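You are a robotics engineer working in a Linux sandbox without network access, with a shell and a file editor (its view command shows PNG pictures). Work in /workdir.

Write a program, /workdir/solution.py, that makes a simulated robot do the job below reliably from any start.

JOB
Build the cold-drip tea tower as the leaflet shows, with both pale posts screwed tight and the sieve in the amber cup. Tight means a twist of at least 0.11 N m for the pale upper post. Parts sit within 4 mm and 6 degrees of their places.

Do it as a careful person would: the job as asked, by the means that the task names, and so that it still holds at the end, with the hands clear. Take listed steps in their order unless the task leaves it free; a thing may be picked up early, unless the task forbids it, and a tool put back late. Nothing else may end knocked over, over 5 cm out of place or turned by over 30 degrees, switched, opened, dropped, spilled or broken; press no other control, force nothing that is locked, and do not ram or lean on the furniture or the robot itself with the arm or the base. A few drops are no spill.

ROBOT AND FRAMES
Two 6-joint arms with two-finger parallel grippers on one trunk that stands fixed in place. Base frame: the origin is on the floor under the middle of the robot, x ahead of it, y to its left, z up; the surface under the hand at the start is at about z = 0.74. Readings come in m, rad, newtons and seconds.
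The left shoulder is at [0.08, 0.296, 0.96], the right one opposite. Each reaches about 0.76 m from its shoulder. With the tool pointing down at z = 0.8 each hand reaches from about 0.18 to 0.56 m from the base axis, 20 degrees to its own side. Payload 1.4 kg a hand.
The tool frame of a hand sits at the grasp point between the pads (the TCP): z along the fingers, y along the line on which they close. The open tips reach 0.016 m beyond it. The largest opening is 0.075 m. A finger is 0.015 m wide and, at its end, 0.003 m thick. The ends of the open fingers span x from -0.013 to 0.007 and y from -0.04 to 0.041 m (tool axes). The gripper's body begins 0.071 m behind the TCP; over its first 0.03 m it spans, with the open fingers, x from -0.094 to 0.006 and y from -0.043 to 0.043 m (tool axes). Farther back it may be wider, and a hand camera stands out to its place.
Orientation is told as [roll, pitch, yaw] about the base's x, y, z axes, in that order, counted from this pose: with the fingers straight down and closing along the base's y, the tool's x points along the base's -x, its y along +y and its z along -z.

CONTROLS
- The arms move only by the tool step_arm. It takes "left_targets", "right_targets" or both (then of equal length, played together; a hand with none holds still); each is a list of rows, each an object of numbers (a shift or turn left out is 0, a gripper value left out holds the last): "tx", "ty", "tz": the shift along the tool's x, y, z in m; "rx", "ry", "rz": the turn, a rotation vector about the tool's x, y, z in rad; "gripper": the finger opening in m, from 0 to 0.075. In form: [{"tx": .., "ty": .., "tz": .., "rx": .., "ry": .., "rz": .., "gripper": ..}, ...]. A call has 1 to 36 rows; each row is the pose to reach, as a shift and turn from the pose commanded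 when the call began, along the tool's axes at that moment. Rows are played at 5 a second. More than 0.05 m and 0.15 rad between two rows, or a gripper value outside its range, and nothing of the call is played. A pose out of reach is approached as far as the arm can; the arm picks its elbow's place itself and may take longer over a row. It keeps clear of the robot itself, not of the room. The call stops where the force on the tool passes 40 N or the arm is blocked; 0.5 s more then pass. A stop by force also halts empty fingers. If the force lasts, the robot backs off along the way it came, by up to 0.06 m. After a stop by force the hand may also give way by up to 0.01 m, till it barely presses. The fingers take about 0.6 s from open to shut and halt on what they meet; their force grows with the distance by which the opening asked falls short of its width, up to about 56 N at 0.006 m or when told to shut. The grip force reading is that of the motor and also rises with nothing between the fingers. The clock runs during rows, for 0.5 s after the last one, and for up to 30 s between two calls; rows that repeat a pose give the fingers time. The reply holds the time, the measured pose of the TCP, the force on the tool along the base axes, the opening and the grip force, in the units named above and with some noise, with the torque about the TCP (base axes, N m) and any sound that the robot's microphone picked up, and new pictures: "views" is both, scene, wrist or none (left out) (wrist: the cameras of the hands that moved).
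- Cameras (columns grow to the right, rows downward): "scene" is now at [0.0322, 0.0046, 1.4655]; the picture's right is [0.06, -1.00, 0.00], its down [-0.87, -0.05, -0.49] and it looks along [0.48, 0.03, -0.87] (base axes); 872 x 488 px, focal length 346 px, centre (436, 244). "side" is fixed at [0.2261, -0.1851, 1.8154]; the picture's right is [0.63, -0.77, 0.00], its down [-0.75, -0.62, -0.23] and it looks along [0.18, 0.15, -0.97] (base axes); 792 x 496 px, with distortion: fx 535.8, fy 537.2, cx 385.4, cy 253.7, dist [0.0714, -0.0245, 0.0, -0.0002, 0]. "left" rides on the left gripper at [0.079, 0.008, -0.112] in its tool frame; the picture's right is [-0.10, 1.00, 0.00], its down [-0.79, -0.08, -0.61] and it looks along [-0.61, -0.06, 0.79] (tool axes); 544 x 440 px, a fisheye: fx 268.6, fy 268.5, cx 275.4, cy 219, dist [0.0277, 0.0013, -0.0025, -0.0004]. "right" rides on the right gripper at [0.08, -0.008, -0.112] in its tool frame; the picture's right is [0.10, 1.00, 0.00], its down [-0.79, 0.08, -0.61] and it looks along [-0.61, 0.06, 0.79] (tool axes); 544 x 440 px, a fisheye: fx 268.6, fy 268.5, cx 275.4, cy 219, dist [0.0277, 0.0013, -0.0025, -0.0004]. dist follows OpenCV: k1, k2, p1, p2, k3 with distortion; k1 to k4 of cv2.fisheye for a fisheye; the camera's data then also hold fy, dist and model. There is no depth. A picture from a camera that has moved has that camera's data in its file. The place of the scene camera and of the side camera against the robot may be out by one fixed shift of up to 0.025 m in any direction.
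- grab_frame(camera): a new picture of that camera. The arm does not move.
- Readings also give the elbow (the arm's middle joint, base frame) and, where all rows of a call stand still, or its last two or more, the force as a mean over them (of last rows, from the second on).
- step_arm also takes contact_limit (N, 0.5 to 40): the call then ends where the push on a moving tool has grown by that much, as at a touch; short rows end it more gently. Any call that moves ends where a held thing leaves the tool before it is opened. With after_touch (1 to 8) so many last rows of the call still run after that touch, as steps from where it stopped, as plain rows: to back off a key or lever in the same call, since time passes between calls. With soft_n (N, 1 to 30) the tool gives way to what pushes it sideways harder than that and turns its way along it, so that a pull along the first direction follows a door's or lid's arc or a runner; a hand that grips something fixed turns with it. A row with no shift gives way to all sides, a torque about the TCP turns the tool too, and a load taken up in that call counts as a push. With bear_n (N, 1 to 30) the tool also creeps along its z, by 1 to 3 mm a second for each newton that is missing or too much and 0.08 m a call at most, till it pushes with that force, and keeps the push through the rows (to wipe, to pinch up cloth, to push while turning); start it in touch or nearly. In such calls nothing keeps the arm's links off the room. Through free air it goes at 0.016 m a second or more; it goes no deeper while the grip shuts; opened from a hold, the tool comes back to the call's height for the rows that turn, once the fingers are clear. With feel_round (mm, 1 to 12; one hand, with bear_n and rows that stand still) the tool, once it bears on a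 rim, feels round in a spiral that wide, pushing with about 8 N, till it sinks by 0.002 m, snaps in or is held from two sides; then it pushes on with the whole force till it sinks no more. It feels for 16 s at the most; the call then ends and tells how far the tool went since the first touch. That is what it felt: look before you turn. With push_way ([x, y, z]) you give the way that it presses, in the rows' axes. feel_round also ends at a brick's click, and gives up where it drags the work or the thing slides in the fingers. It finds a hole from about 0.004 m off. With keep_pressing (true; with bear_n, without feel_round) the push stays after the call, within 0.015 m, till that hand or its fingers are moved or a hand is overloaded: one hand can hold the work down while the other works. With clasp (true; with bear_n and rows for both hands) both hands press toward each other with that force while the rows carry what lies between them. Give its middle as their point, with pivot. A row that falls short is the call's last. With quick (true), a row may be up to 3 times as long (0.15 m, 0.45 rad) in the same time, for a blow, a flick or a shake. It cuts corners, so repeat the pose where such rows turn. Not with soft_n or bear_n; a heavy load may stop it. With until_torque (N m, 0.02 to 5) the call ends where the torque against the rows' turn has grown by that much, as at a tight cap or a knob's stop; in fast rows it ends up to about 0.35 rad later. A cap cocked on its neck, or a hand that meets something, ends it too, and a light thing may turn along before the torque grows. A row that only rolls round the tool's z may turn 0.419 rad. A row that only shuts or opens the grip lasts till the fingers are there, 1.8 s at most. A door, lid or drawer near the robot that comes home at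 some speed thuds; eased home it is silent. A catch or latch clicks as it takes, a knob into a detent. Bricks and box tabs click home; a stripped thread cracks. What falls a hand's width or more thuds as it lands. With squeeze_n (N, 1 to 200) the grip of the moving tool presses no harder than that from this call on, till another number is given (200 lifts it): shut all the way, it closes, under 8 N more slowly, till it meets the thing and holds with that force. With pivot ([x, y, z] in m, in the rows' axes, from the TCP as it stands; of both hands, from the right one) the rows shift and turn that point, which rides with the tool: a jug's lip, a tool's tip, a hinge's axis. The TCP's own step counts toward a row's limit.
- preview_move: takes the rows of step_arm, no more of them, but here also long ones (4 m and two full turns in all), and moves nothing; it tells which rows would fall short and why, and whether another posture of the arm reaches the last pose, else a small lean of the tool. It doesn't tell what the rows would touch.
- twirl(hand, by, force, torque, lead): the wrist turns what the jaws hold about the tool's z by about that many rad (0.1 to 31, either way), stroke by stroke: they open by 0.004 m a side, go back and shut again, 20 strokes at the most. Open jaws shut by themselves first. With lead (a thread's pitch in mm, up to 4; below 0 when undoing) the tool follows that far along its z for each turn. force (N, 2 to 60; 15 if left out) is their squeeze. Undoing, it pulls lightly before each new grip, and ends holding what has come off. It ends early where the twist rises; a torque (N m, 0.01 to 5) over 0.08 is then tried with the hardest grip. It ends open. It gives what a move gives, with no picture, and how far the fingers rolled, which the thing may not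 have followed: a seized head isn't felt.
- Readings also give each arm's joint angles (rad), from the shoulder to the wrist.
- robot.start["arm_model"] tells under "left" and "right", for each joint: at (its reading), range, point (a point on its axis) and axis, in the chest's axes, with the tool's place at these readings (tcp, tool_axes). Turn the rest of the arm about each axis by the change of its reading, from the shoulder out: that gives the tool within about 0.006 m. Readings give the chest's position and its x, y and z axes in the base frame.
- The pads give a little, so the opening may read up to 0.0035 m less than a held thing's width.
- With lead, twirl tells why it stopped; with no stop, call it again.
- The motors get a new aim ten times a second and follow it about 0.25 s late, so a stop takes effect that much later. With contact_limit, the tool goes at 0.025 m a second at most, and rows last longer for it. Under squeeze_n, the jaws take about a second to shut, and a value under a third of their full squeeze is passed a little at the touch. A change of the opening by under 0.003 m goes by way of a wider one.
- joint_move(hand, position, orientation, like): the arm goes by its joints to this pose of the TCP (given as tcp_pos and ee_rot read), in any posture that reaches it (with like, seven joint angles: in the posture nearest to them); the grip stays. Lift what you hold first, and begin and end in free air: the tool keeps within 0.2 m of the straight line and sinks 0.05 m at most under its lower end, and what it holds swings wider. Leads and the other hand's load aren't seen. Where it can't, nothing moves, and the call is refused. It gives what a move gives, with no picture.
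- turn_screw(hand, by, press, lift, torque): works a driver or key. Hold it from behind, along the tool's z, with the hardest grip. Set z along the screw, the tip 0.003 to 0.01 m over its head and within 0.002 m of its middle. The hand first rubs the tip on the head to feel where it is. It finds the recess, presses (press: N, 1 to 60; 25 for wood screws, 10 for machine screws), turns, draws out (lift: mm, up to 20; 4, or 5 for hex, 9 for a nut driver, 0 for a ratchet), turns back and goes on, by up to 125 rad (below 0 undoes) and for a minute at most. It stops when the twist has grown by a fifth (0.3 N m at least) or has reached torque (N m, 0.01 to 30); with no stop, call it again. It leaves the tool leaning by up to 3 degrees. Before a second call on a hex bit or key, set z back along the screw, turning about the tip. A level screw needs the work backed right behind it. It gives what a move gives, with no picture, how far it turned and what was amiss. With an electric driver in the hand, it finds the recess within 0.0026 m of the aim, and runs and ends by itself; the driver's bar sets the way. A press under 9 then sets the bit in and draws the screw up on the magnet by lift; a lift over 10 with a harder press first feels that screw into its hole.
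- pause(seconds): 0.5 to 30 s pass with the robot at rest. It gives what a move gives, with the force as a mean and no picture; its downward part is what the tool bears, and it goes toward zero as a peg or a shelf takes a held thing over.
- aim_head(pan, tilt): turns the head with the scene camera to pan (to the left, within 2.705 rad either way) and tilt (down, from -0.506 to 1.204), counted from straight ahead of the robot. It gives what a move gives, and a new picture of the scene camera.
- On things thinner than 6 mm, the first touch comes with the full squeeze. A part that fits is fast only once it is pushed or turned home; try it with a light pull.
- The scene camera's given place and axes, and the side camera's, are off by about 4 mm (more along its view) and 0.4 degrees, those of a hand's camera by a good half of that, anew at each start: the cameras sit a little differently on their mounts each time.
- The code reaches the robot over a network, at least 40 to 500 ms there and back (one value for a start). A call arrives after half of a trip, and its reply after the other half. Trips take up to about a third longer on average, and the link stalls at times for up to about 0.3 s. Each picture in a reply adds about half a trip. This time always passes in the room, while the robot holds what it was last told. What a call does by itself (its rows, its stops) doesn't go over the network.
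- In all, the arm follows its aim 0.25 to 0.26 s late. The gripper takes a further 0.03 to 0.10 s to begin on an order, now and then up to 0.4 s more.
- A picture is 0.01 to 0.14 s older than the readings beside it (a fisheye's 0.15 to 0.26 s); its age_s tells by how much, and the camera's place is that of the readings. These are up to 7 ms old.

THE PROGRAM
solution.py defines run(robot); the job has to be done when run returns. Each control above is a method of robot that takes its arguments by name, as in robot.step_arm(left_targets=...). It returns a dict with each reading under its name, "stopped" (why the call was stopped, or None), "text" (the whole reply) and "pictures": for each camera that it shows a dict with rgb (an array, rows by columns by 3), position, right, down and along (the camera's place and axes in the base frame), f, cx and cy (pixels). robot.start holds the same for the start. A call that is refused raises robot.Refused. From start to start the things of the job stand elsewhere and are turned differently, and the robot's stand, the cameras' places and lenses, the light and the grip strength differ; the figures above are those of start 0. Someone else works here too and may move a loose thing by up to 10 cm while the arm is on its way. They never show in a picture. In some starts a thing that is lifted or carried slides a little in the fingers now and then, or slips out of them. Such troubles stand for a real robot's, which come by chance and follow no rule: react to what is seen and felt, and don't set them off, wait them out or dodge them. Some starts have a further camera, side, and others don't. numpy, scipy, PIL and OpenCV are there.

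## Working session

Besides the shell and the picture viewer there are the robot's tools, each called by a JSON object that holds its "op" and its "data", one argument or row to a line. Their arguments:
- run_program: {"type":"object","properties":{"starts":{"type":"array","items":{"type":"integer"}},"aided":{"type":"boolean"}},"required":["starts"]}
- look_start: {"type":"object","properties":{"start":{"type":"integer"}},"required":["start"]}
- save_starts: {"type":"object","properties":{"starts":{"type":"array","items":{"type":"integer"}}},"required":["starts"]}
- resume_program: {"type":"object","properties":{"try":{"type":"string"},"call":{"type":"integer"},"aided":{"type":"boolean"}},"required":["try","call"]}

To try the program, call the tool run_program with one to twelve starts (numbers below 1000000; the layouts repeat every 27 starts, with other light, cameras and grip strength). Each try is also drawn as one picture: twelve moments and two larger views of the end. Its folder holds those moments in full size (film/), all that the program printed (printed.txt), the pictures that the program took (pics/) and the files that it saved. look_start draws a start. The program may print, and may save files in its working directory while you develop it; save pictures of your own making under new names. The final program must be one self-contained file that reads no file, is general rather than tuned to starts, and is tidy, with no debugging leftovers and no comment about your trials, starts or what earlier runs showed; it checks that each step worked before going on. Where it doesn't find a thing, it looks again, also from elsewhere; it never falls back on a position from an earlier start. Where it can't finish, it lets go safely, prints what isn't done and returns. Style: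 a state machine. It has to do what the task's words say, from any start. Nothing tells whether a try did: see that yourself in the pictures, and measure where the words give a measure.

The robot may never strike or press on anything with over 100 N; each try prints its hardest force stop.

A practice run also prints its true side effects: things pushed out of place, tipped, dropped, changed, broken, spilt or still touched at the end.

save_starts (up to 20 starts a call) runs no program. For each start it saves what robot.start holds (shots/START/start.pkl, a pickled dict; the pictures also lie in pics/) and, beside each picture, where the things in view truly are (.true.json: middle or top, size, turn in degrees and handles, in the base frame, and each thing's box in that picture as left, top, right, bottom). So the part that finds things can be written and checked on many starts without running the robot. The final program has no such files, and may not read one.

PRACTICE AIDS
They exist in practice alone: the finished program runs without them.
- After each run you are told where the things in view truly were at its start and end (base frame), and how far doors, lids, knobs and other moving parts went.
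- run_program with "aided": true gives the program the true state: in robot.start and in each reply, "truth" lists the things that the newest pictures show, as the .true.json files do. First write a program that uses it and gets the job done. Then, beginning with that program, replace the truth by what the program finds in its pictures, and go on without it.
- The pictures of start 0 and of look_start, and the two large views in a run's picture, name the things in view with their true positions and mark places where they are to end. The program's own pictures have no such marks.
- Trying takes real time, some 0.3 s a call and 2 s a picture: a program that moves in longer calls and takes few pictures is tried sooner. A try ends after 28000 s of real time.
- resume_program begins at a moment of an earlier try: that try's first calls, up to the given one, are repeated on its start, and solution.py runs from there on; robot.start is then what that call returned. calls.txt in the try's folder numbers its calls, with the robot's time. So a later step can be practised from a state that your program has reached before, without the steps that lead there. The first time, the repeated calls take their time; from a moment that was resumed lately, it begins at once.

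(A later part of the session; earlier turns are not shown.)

{"op": "run_program", "data": {
  "starts": [56,57,58,59,60,63]
}}

```text
start 56: the program ran to its end; ended at 1381 s after 790 calls; force stops 0; side effects: none; picture: runs/025_start56/film.png
truly, at the start (base frame, m): tower plinth middle [0.453, 0.105, 0.755], turned -6.0 degrees; dark lower post middle [0.531, 0.427, 0.811], turned -90.0 degrees; dark lower post middle [0.531, 0.367, 0.811], turned -90.0 degrees; wooden yoke middle [0.318, 0.283, 0.746], turned -67.0 degrees; wooden yoke middle [0.466, 0.367, 0.754], turned -90.0 degrees; glass beaker middle [0.49, -0.038, 0.769], turned 168.0 degrees; amber brewing cup middle [0.627, -0.199, 0.77], turned 14.0 degrees; steel sieve middle [0.656, -0.066, 0.765], turned 5.0 degrees; blue water flask middle [0.311, -0.23, 0.776], turned 30.0 degrees; wooden flask lid middle [0.347, -0.017, 0.754], turned -136.0 degrees; pale upper post middle [0.531, 0.297, 0.795], turned 90.0 degrees; pale upper post middle [0.531, 0.237, 0.795], turned 90.0 degrees; glassware board middle [0.45, -0.227, 0.75], turned -97.0 degrees; post board middle [0.466, 0.332, 0.753], turned -90.0 degrees
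truly, at the end (base frame, m): tower plinth middle [0.453, 0.105, 0.755], turned -6.0 degrees; dark lower post middle [0.392, 0.111, 0.81], turned 173.0 degrees; dark lower post middle [0.515, 0.098, 0.81], turned -96.0 degrees; wooden yoke middle [0.454, 0.104, 0.942], turned -6.0 degrees; wooden yoke middle [0.453, 0.104, 0.852], turned 174.0 degrees; glass beaker middle [0.453, 0.104, 0.795], turned -166.0 degrees; amber brewing cup middle [0.454, 0.104, 0.866], turned 87.0 degrees; steel sieve middle [0.455, 0.105, 0.887], turned 52.0 degrees; blue water flask middle [0.454, 0.104, 0.961], turned 78.0 degrees; wooden flask lid middle [0.454, 0.104, 1.005], turned -100.0 degrees; pale upper post middle [0.392, 0.111, 0.905], turned 50.0 degrees; pale upper post middle [0.515, 0.098, 0.905], turned 52.0 degrees; post board middle [0.466, 0.332, 0.753], turned -90.0 degrees; glassware board middle [0.45, -0.227, 0.75], turned -97.0 degrees
done: beaker
done: first dark post
done: second dark post
done: lower yoke
done: first pale post
done: second pale post
done: amber cup
done: sieve
done: upper yoke
done: blue flask
done: lid

start 57: the program ran to its end; ended at 1295 s after 636 calls; force stops 0; side effects: none; picture: runs/025_start57/film.png
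truly, at the start (base frame, m): tower plinth middle [0.315, 0.029, 0.755], turned 3.0 degrees; dark lower post middle [0.479, 0.369, 0.811], turned -95.0 degrees; dark lower post middle [0.474, 0.31, 0.811], turned -95.0 degrees; wooden yoke middle [0.379, 0.28, 0.754], turned 67.0 degrees; wooden yoke middle [0.513, 0.049, 0.746], turned -21.0 degrees; glass beaker middle [0.277, -0.353, 0.769], turned -7.0 degrees; amber brewing cup middle [0.518, -0.415, 0.77], turned -105.0 degrees; steel sieve middle [0.558, -0.134, 0.765], turned -15.0 degrees; blue water flask middle [0.537, -0.329, 0.776], turned -80.0 degrees; wooden flask lid middle [0.268, -0.238, 0.754], turned -1.0 degrees; pale upper post middle [0.467, 0.24, 0.795], turned 85.0 degrees; pale upper post middle [0.461, 0.18, 0.795], turned 85.0 degrees; post board middle [0.406, 0.281, 0.753], turned -95.0 degrees; glassware board middle [0.416, -0.258, 0.75], turned -90.0 degrees
truly, at the end (base frame, m): tower plinth middle [0.315, 0.029, 0.755], turned 3.0 degrees; dark lower post middle [0.377, 0.032, 0.81], turned -180.0 degrees; dark lower post middle [0.253, 0.026, 0.81], turned -179.0 degrees; wooden yoke middle [0.315, 0.029, 0.852], turned 3.0 degrees; wooden yoke middle [0.315, 0.029, 0.942], turned 3.0 degrees; glass beaker middle [0.314, 0.03, 0.795], turned 96.0 degrees; amber brewing cup middle [0.315, 0.029, 0.866], turned -28.0 degrees; steel sieve middle [0.316, 0.029, 0.887], turned 53.0 degrees; blue water flask middle [0.316, 0.029, 0.961], turned -4.0 degrees; wooden flask lid middle [0.316, 0.029, 1.005], turned 34.0 degrees; pale upper post middle [0.253, 0.026, 0.905], turned 17.0 degrees; pale upper post middle [0.377, 0.031, 0.905], turned 32.0 degrees; post board middle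 [0.406, 0.281, 0.753], turned -95.0 degrees; glassware board middle [0.416, -0.258, 0.75], turned -90.0 degrees
done: beaker
done: first dark post
done: second dark post
done: lower yoke
done: first pale post
done: second pale post
done: amber cup
done: sieve
done: upper yoke
done: blue flask
done: lid

start 58: the program ran to its end; ended at 1193 s after 617 calls; force stops 0; side effects: none; picture: runs/025_start58/film.png
truly, at the start (base frame, m): tower plinth middle [0.37, 0.025, 0.755], turned 0.0 degrees; dark lower post middle [0.47, 0.349, 0.811], turned -105.0 degrees; dark lower post middle [0.455, 0.291, 0.811], turned -105.0 degrees; wooden yoke middle [0.315, 0.255, 0.754], turned -105.0 degrees; wooden yoke middle [0.392, 0.307, 0.754], turned -105.0 degrees; glass beaker middle [0.416, -0.329, 0.777], turned -39.0 degrees; amber brewing cup middle [0.359, -0.422, 0.77], turned 155.0 degrees; steel sieve middle [0.599, -0.148, 0.765], turned 25.0 degrees; blue water flask middle [0.485, -0.085, 0.776], turned 86.0 degrees; wooden flask lid middle [0.587, -0.236, 0.754], turned 125.0 degrees; pale upper post middle [0.438, 0.223, 0.795], turned 75.0 degrees; pale upper post middle [0.423, 0.165, 0.795], turned 75.0 degrees; post board middle [0.384, 0.273, 0.753], turned -105.0 degrees; glassware board middle [0.416, -0.258, 0.75], turned -90.0 degrees
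truly, at the end (base frame, m): tower plinth middle [0.37, 0.025, 0.755], turned 0.0 degrees; dark lower post middle [0.432, 0.025, 0.81], turned 178.0 degrees; dark lower post middle [0.308, 0.025, 0.81], turned 178.0 degrees; wooden yoke middle [0.37, 0.025, 0.942], turned 179.0 degrees; wooden yoke middle [0.369, 0.025, 0.852], turned -180.0 degrees; glass beaker middle [0.371, 0.024, 0.795], turned 85.0 degrees; amber brewing cup middle [0.37, 0.024, 0.866], turned -155.0 degrees; steel sieve middle [0.37, 0.024, 0.887], turned 95.0 degrees; blue water flask middle [0.371, 0.025, 0.961], turned 81.0 degrees; wooden flask lid middle [0.371, 0.025, 1.005], turned 159.0 degrees; pale upper post middle [0.308, 0.025, 0.905], turned 74.0 degrees; pale upper post middle [0.432, 0.025, 0.905], turned 89.0 degrees; post board middle [0.384, 0.273, 0.753], turned -105.0 degrees; glassware board middle [0.416, -0.258, 0.75], turned -90.0 degrees
done: beaker
done: first dark post
done: second dark post
done: lower yoke
done: first pale post
done: second pale post
done: amber cup
done: sieve
done: upper yoke
done: blue flask
done: lid

start 59: the program ran to its end; ended at 1179 s after 648 calls; force stops 0; side effects: none; picture: runs/025_start59/film.png
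truly, at the start (base frame, m): tower plinth middle [0.393, 0.07, 0.755], turned -24.0 degrees; dark lower post middle [0.461, 0.449, 0.811], turned -85.0 degrees; dark lower post middle [0.466, 0.389, 0.811], turned -85.0 degrees; wooden yoke middle [0.345, 0.309, 0.754], turned -85.0 degrees; wooden yoke middle [0.401, 0.384, 0.754], turned -85.0 degrees; glass beaker middle [0.591, -0.097, 0.769], turned 30.0 degrees; amber brewing cup middle [0.361, -0.375, 0.77], turned 177.0 degrees; steel sieve middle [0.6, -0.277, 0.765], turned -172.0 degrees; blue water flask middle [0.277, -0.111, 0.776], turned 175.0 degrees; wooden flask lid middle [0.415, -0.27, 0.762], turned -115.0 degrees; pale upper post middle [0.472, 0.32, 0.795], turned 95.0 degrees; pale upper post middle [0.477, 0.26, 0.795], turned 95.0 degrees; glassware board middle [0.416, -0.208, 0.75], turned -90.0 degrees; post board middle [0.404, 0.349, 0.753], turned -85.0 degrees
truly, at the end (base frame, m): tower plinth middle [0.393, 0.07, 0.755], turned -24.0 degrees; dark lower post middle [0.337, 0.095, 0.81], turned 154.0 degrees; dark lower post middle [0.45, 0.045, 0.81], turned 155.0 degrees; wooden yoke middle [0.393, 0.07, 0.942], turned 156.0 degrees; wooden yoke middle [0.393, 0.069, 0.852], turned 156.0 degrees; glass beaker middle [0.395, 0.071, 0.795], turned 48.0 degrees; amber brewing cup middle [0.393, 0.07, 0.866], turned -158.0 degrees; steel sieve middle [0.394, 0.07, 0.887], turned -67.0 degrees; blue water flask middle [0.394, 0.071, 0.961], turned -144.0 degrees; wooden flask lid middle [0.393, 0.071, 1.005], turned -127.0 degrees; pale upper post middle [0.45, 0.045, 0.905], turned 81.0 degrees; pale upper post middle [0.337, 0.095, 0.905], turned 31.0 degrees; post board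 middle [0.404, 0.349, 0.753], turned -85.0 degrees; glassware board middle [0.416, -0.208, 0.75], turned -90.0 degrees
done: beaker
done: first dark post
done: second dark post
done: lower yoke
done: first pale post
done: second pale post
done: amber cup
done: sieve
done: upper yoke
done: blue flask
done: lid

start 60: the program ran to its end; ended at 1342 s after 648 calls; force stops 0; side effects: none; picture: runs/025_start60/film.png
truly, at the start (base frame, m): tower plinth middle [0.449, 0.016, 0.755], turned -91.0 degrees; dark lower post middle [0.453, 0.39, 0.811], turned -90.0 degrees; dark lower post middle [0.452, 0.33, 0.811], turned -90.0 degrees; wooden yoke middle [0.365, 0.299, 0.754], turned 96.0 degrees; wooden yoke middle [0.604, 0.203, 0.746], turned 60.0 degrees; glass beaker middle [0.332, 0.076, 0.769], turned -149.0 degrees; amber brewing cup middle [0.305, -0.035, 0.77], turned 75.0 degrees; steel sieve middle [0.263, -0.132, 0.765], turned 90.0 degrees; blue water flask middle [0.561, -0.234, 0.776], turned -26.0 degrees; wooden flask lid middle [0.47, -0.247, 0.762], turned -78.0 degrees; pale upper post middle [0.452, 0.26, 0.795], turned 90.0 degrees; pale upper post middle [0.452, 0.2, 0.795], turned 90.0 degrees; glassware board middle [0.416, -0.258, 0.75], turned -90.0 degrees; post board middle [0.387, 0.296, 0.753], turned -90.0 degrees
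truly, at the end (base frame, m): tower plinth middle [0.449, 0.016, 0.755], turned -91.0 degrees; dark lower post middle [0.449, -0.046, 0.81], turned -91.0 degrees; dark lower post middle [0.45, 0.078, 0.81], turned -92.0 degrees; wooden yoke middle [0.449, 0.015, 0.852], turned 89.0 degrees; wooden yoke middle [0.449, 0.016, 0.942], turned 90.0 degrees; glass beaker middle [0.45, 0.016, 0.795], turned -91.0 degrees; amber brewing cup middle [0.449, 0.016, 0.866], turned 170.0 degrees; steel sieve middle [0.45, 0.016, 0.887], turned 175.0 degrees; blue water flask middle [0.449, 0.016, 0.961], turned -9.0 degrees; wooden flask lid middle [0.45, 0.017, 1.005], turned 3.0 degrees; pale upper post middle [0.449, -0.046, 0.905], turned 77.0 degrees; pale upper post middle [0.45, 0.078, 0.905], turned 43.0 degrees; post board middle [0.387, 0.296, 0.753], turned -90.0 degrees; glassware board middle [0.416, -0.258, 0.75], turned -90.0 degrees
done: beaker
done: first dark post
done: second dark post
done: lower yoke
done: first pale post
done: second pale post
done: amber cup
done: sieve
done: upper yoke
done: blue flask
done: lid

start 63: the program ran to its end; ended at 1100 s after 629 calls; force stops 0; side effects: none; picture: runs/025_start63/film.png
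truly, at the start (base frame, m): tower plinth middle [0.454, -0.004, 0.755], turned 47.0 degrees; dark lower post middle [0.49, 0.388, 0.811], turned -84.0 degrees; dark lower post middle [0.496, 0.328, 0.811], turned -84.0 degrees; wooden yoke middle [0.377, 0.246, 0.754], turned -84.0 degrees; wooden yoke middle [0.637, 0.291, 0.746], turned -117.0 degrees; glass beaker middle [0.538, -0.433, 0.769], turned 76.0 degrees; amber brewing cup middle [0.329, -0.209, 0.77], turned -23.0 degrees; steel sieve middle [0.608, -0.054, 0.765], turned -124.0 degrees; blue water flask middle [0.605, -0.247, 0.776], turned -173.0 degrees; wooden flask lid middle [0.451, -0.297, 0.762], turned -136.0 degrees; pale upper post middle [0.504, 0.259, 0.795], turned 96.0 degrees; pale upper post middle [0.51, 0.199, 0.795], turned 96.0 degrees; glassware board middle [0.466, -0.258, 0.75], turned -90.0 degrees; post board middle [0.435, 0.287, 0.753], turned -84.0 degrees
truly, at the end (base frame, m): tower plinth middle [0.455, -0.004, 0.755], turned 47.0 degrees; dark lower post middle [0.497, 0.042, 0.81], turned -44.0 degrees; dark lower post middle [0.413, -0.049, 0.81], turned -134.0 degrees; wooden yoke middle [0.455, -0.004, 0.852], turned -133.0 degrees; wooden yoke middle [0.455, -0.003, 0.942], turned -133.0 degrees; glass beaker middle [0.455, -0.002, 0.795], turned 120.0 degrees; amber brewing cup middle [0.456, -0.005, 0.866], turned -8.0 degrees; steel sieve middle [0.457, -0.004, 0.887], turned 163.0 degrees; blue water flask middle [0.455, -0.003, 0.961], turned -139.0 degrees; wooden flask lid middle [0.456, -0.002, 1.005], turned -160.0 degrees; pale upper post middle [0.497, 0.042, 0.905], turned 94.0 degrees; pale upper post middle [0.413, -0.049, 0.905], turned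 80.0 degrees; post board middle [0.435, 0.287, 0.753], turned -84.0 degrees; glassware board middle [0.466, -0.258, 0.75], turned -90.0 degrees
done: beaker
done: first dark post
done: second dark post
done: lower yoke
done: first pale post
done: second pale post
done: amber cup
done: sieve
done: upper yoke
done: blue flask
done: lid
```

```bash
cd /workdir; cp -r mod mod_run025; grep -h BACK runs/025_start56/log.txt | cut -c1-200; for s in 56 57 58 59 60 63; do echo == $s; grep -h "TROUBLE\|again\|END\|KEY\| stop " runs/025_start$s/log.txt | grep -v "torque" | cut -c1-170 | head -8; done
```

```text
c316 p88 t609 BACK 0.12 45 turned 12.4 0.01 stopped in row 6 (left hand): the torque grew by the amount 
c321 p89 t614 BACK yaw [-0.4 0.3 108.3 mm 0.8 0.3 -39.8 deg] [-0.0 0.3 108.5 mm 0.6 0.3 -31.3 deg]
c326 p90 t624 BACK 0.17 45 turned 5.47 0.04 stopped in row 5 (left hand): the torque grew by the amount 
c331 p91 t629 BACK yaw [0.1 0.1 108.2 mm 0.3 0.1 -31.2 deg] [0.3 0.1 108.0 mm 0.4 0.1 -28.0 deg]
c336 p92 t640 BACK 0.23 45 turned 44.5 -0.07
c340 p93 t645 BACK yaw [0.3 0.1 108.0 mm 0.3 0.0 -28.1 deg] [-0.1 0.1 108.2 mm 0.3 0.0 -29.3 deg]
c472 p119 t929 BACK 0.12 30 turned 4.5 0.19 stopped in row 5 (left hand): the torque grew by the amount 
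c477 p120 t934 BACK yaw [-0.7 -0.6 108.7 mm -0.2 0.5 56.3 deg] [-0.4 -0.7 108.8 mm 0.0 0.0 58.4 deg]
c482 p121 t945 BACK 0.17 45 turned 3.06 0.22 stopped in row 4 (left hand): the torque grew by the amount 
c487 p122 t950 BACK yaw [0.0 -0.4 108.7 mm 0.2 -0.2 58.5 deg] [-0.2 0.1 109.0 mm 0.5 -0.1 61.0 deg]
c492 p123 t962 BACK 0.23 45 turned 44.8 -0.06
c496 p124 t966 BACK yaw [-0.4 0.3 109.0 mm 0.6 -0.1 61.3 deg] [-0.5 -0.2 108.8 mm 0.1 -0.1 59.3 deg]
== 56
c790 p203 t1381 END cpu 255 rss 397
== 57
c423 p112 t959 again sieve -0.0337
c427 p114 t965 again sieve -0.00162
c446 p118 t988 again blue flask 0.119
c636 p176 t1295 END cpu 268 rss 392
== 58
c408 p105 t862 again sieve -0.135
c412 p107 t867 again sieve -0.0545
c425 p109 t883 again sieve -0.0671
c430 p111 t890 again sieve -0.078
c617 p169 t1192 END cpu 215 rss 392
== 59
c36 p12 t86 again lid 0.232
c648 p176 t1179 END cpu 203 rss 392
== 60
c431 p108 t962 again sieve 0.05
c648 p173 t1342 END cpu 204 rss 394
== 63
c629 p171 t1100 END cpu 188 rss 393
```

```bash
cd /workdir; for s in 56 57 58 59 60 63; do echo == $s; grep -h " seated" runs/025_start$s/log.txt | sed 's/.*seated //' | tr -d '\n' | sed 's/True/T/g; s/False/F/g; s/ mm[^]]*//g; s/(T T)//g; s/(T T T)//g'; echo; grep -h " low " runs/025_start$s/log.txt | wc -l; done; for s in 56 57 58 59 60 63; do n=$(ls runs/025_start$s/ck | sort -n | tail -1 | cut -d. -f1); python3 an20.py 025_start$s $n | grep "plinth"; done
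```

```text
== 56
 [-0.2 -0.3 0.4] [0.4 1.0 0.5] [0.5 0.4 0.2] [0.5 -0.8 0.3] [0.1 0.6 0.1] [0.3 0.2 0.1] [-0.4 -0.4 0.3] [1.2 0.3 19.5] [-0.1 0.9 0.1] [0.5 -0.5 0.4] [-0.2 -0.0 0.9] [-0.5 0.2 0.3]
5
== 57
 [-1.3 0.4 2.3] [-0.0 -0.7 0.1] [-0.2 0.3 0.9] [-0.3 -0.2 0.7] [0.1 0.4 -0.1] [0.4 0.3 -0.6] [0.3 0.2 0.4] [-1.1 -0.3 0.1] [0.6 0.6 0.5] [0.1 -0.1 0.9] [0.7 0.1 0.6]
5
== 58
 [-0.2 -0.7 0.2] [0.2 -0.4 0.5] [0.1 0.0 -0.2] [0.0 0.9 0.4] [0.2 0.0 -0.1] [-0.5 0.2 0.7] [-0.3 -0.5 0.2] [1.2 1.1 3.2] [-0.2 0.2 0.2] [-0.5 0.2 0.6] [0.3 -0.4 0.2]
9
== 59
 [0.3 1.2 0.3] [0.1 -0.3 0.2] [-0.1 0.4 0.6] [0.5 -0.3 0.3] [0.4 0.1 -0.3] [0.1 0.3 -0.2] [-0.4 -0.3 0.1] [1.2 0.2 -0.2] [0.3 0.1 0.7] [0.5 -0.5 1.7] [-0.5 -0.3 0.4]
1
== 60
 [0.4 0.6 1.2] [0.3 0.8 0.2] [-0.5 -0.3 -0.1] [-0.9 0.6 0.5] [-0.1 0.4 -0.2] [0.2 0.4 0.1] [-0.7 -0.3 0.4] [1.0 -0.8 0.1] [0.4 0.1 0.2] [0.7 -0.0 1.5] [-0.0 0.2 0.4]
6
== 63
 [1.3 1.0 0.7] [0.1 0.1 0.1] [-0.1 -0.9 1.9] [0.1 0.2 0.6] [0.2 0.0 -0.4] [0.2 -0.1 -0.3] [-0.1 -0.4 -0.0] [-0.1 -1.0 0.4] [0.4 -0.4 1.3] [-0.2 -0.1 0.7] [-0.7 0.0 0.2]
2
  plinth      err [ 0.3 -1.  -0.2] sig [2.7 3.1 0.1] yaw err -0.0 sig 0.34
  plinth      err [-2.5 -2.8  0.1] sig [2.6 2.8 0.1] yaw err -0.4 sig 0.30
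  plinth      err [ 0.  -0.2  0.3] sig [2.6 2.9 0.1] yaw err -0.2 sig 0.35
  plinth      err [ 2.9 -1.9  0.3] sig [2.6 3.  0.1] yaw err -0.1 sig 0.29
  plinth      err [ 2.5 -2.2 -0.1] sig [2.6 3.1 0.1] yaw err -0.3 sig 0.30
  plinth      err [ 1.7  1.  -0.1] sig [2.6 3.1 0.1] yaw err 0.1 sig 0.29
```

```bash
cd /workdir; ls; wc -l mod/*.py; cat solution.py; nproc; free -g
```

```text
__pycache__
an1.py
an10.py
an11.py
an12.py
an13.py
an14.py
an15.py
an16.py
an17.py
an18.py
an19.py
an2.py
an20.py
an21.py
an22.py
an23.py
an24.py
an25.py
an26.py
an27.py
an28.py
an29.py
an3.py
an30.py
an31.py
an32.py
an4.py
an5.py
an6.py
an7.py
an8.py
an9.py
crop.py
dev.py
devkit.py
devrun.py
dims.json
edit.py
exp1.py
exp2.py
exp3.py
exp4.py
exp5.py
exp6.py
exp7.py
exp8.py
fake.py
fing.py
fing2.py
kin0.py
leaflets.py
meas.py
meas0.py
mod
mod_0720
mod_1230
mod_1310
mod_run021
mod_run025
mont.py
old
ov.py
pics
runs
shots
showp.py
shw.py
solution.py
src
start0
stub.py
sv.py
tab.py
tmp
   158 mod/a_geometry.py
   180 mod/b_parts.py
   188 mod/b_shapes.py
   190 mod/c_belief.py
   254 mod/d_search.py
   257 mod/d_vision.py
    78 mod/dims.py
   294 mod/e_plan.py
   123 mod/f_motion.py
   352 mod/g_skills.py
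   200 mod/h_states.py
  2274 total
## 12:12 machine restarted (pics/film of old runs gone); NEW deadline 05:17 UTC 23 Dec
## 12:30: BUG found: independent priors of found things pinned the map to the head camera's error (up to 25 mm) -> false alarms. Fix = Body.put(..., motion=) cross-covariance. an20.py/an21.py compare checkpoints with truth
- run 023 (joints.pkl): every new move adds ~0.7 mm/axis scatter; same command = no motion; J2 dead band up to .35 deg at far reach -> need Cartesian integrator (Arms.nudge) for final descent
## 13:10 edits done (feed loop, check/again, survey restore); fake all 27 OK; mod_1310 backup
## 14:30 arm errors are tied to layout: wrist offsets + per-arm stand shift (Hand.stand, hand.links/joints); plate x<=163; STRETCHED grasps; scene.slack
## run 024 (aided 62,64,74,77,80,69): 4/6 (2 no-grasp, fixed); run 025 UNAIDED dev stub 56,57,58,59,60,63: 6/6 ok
import os; os.environ['OMP_NUM_THREADS']=os.environ['OPENBLAS_NUM_THREADS']='1'
import sys; sys.path.insert(0,'/workdir')
from devkit import run
2
               total        used        free      shared  buff/cache   available
Mem:               3           0           3           0           0           3
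Swap:              0           0           0
```

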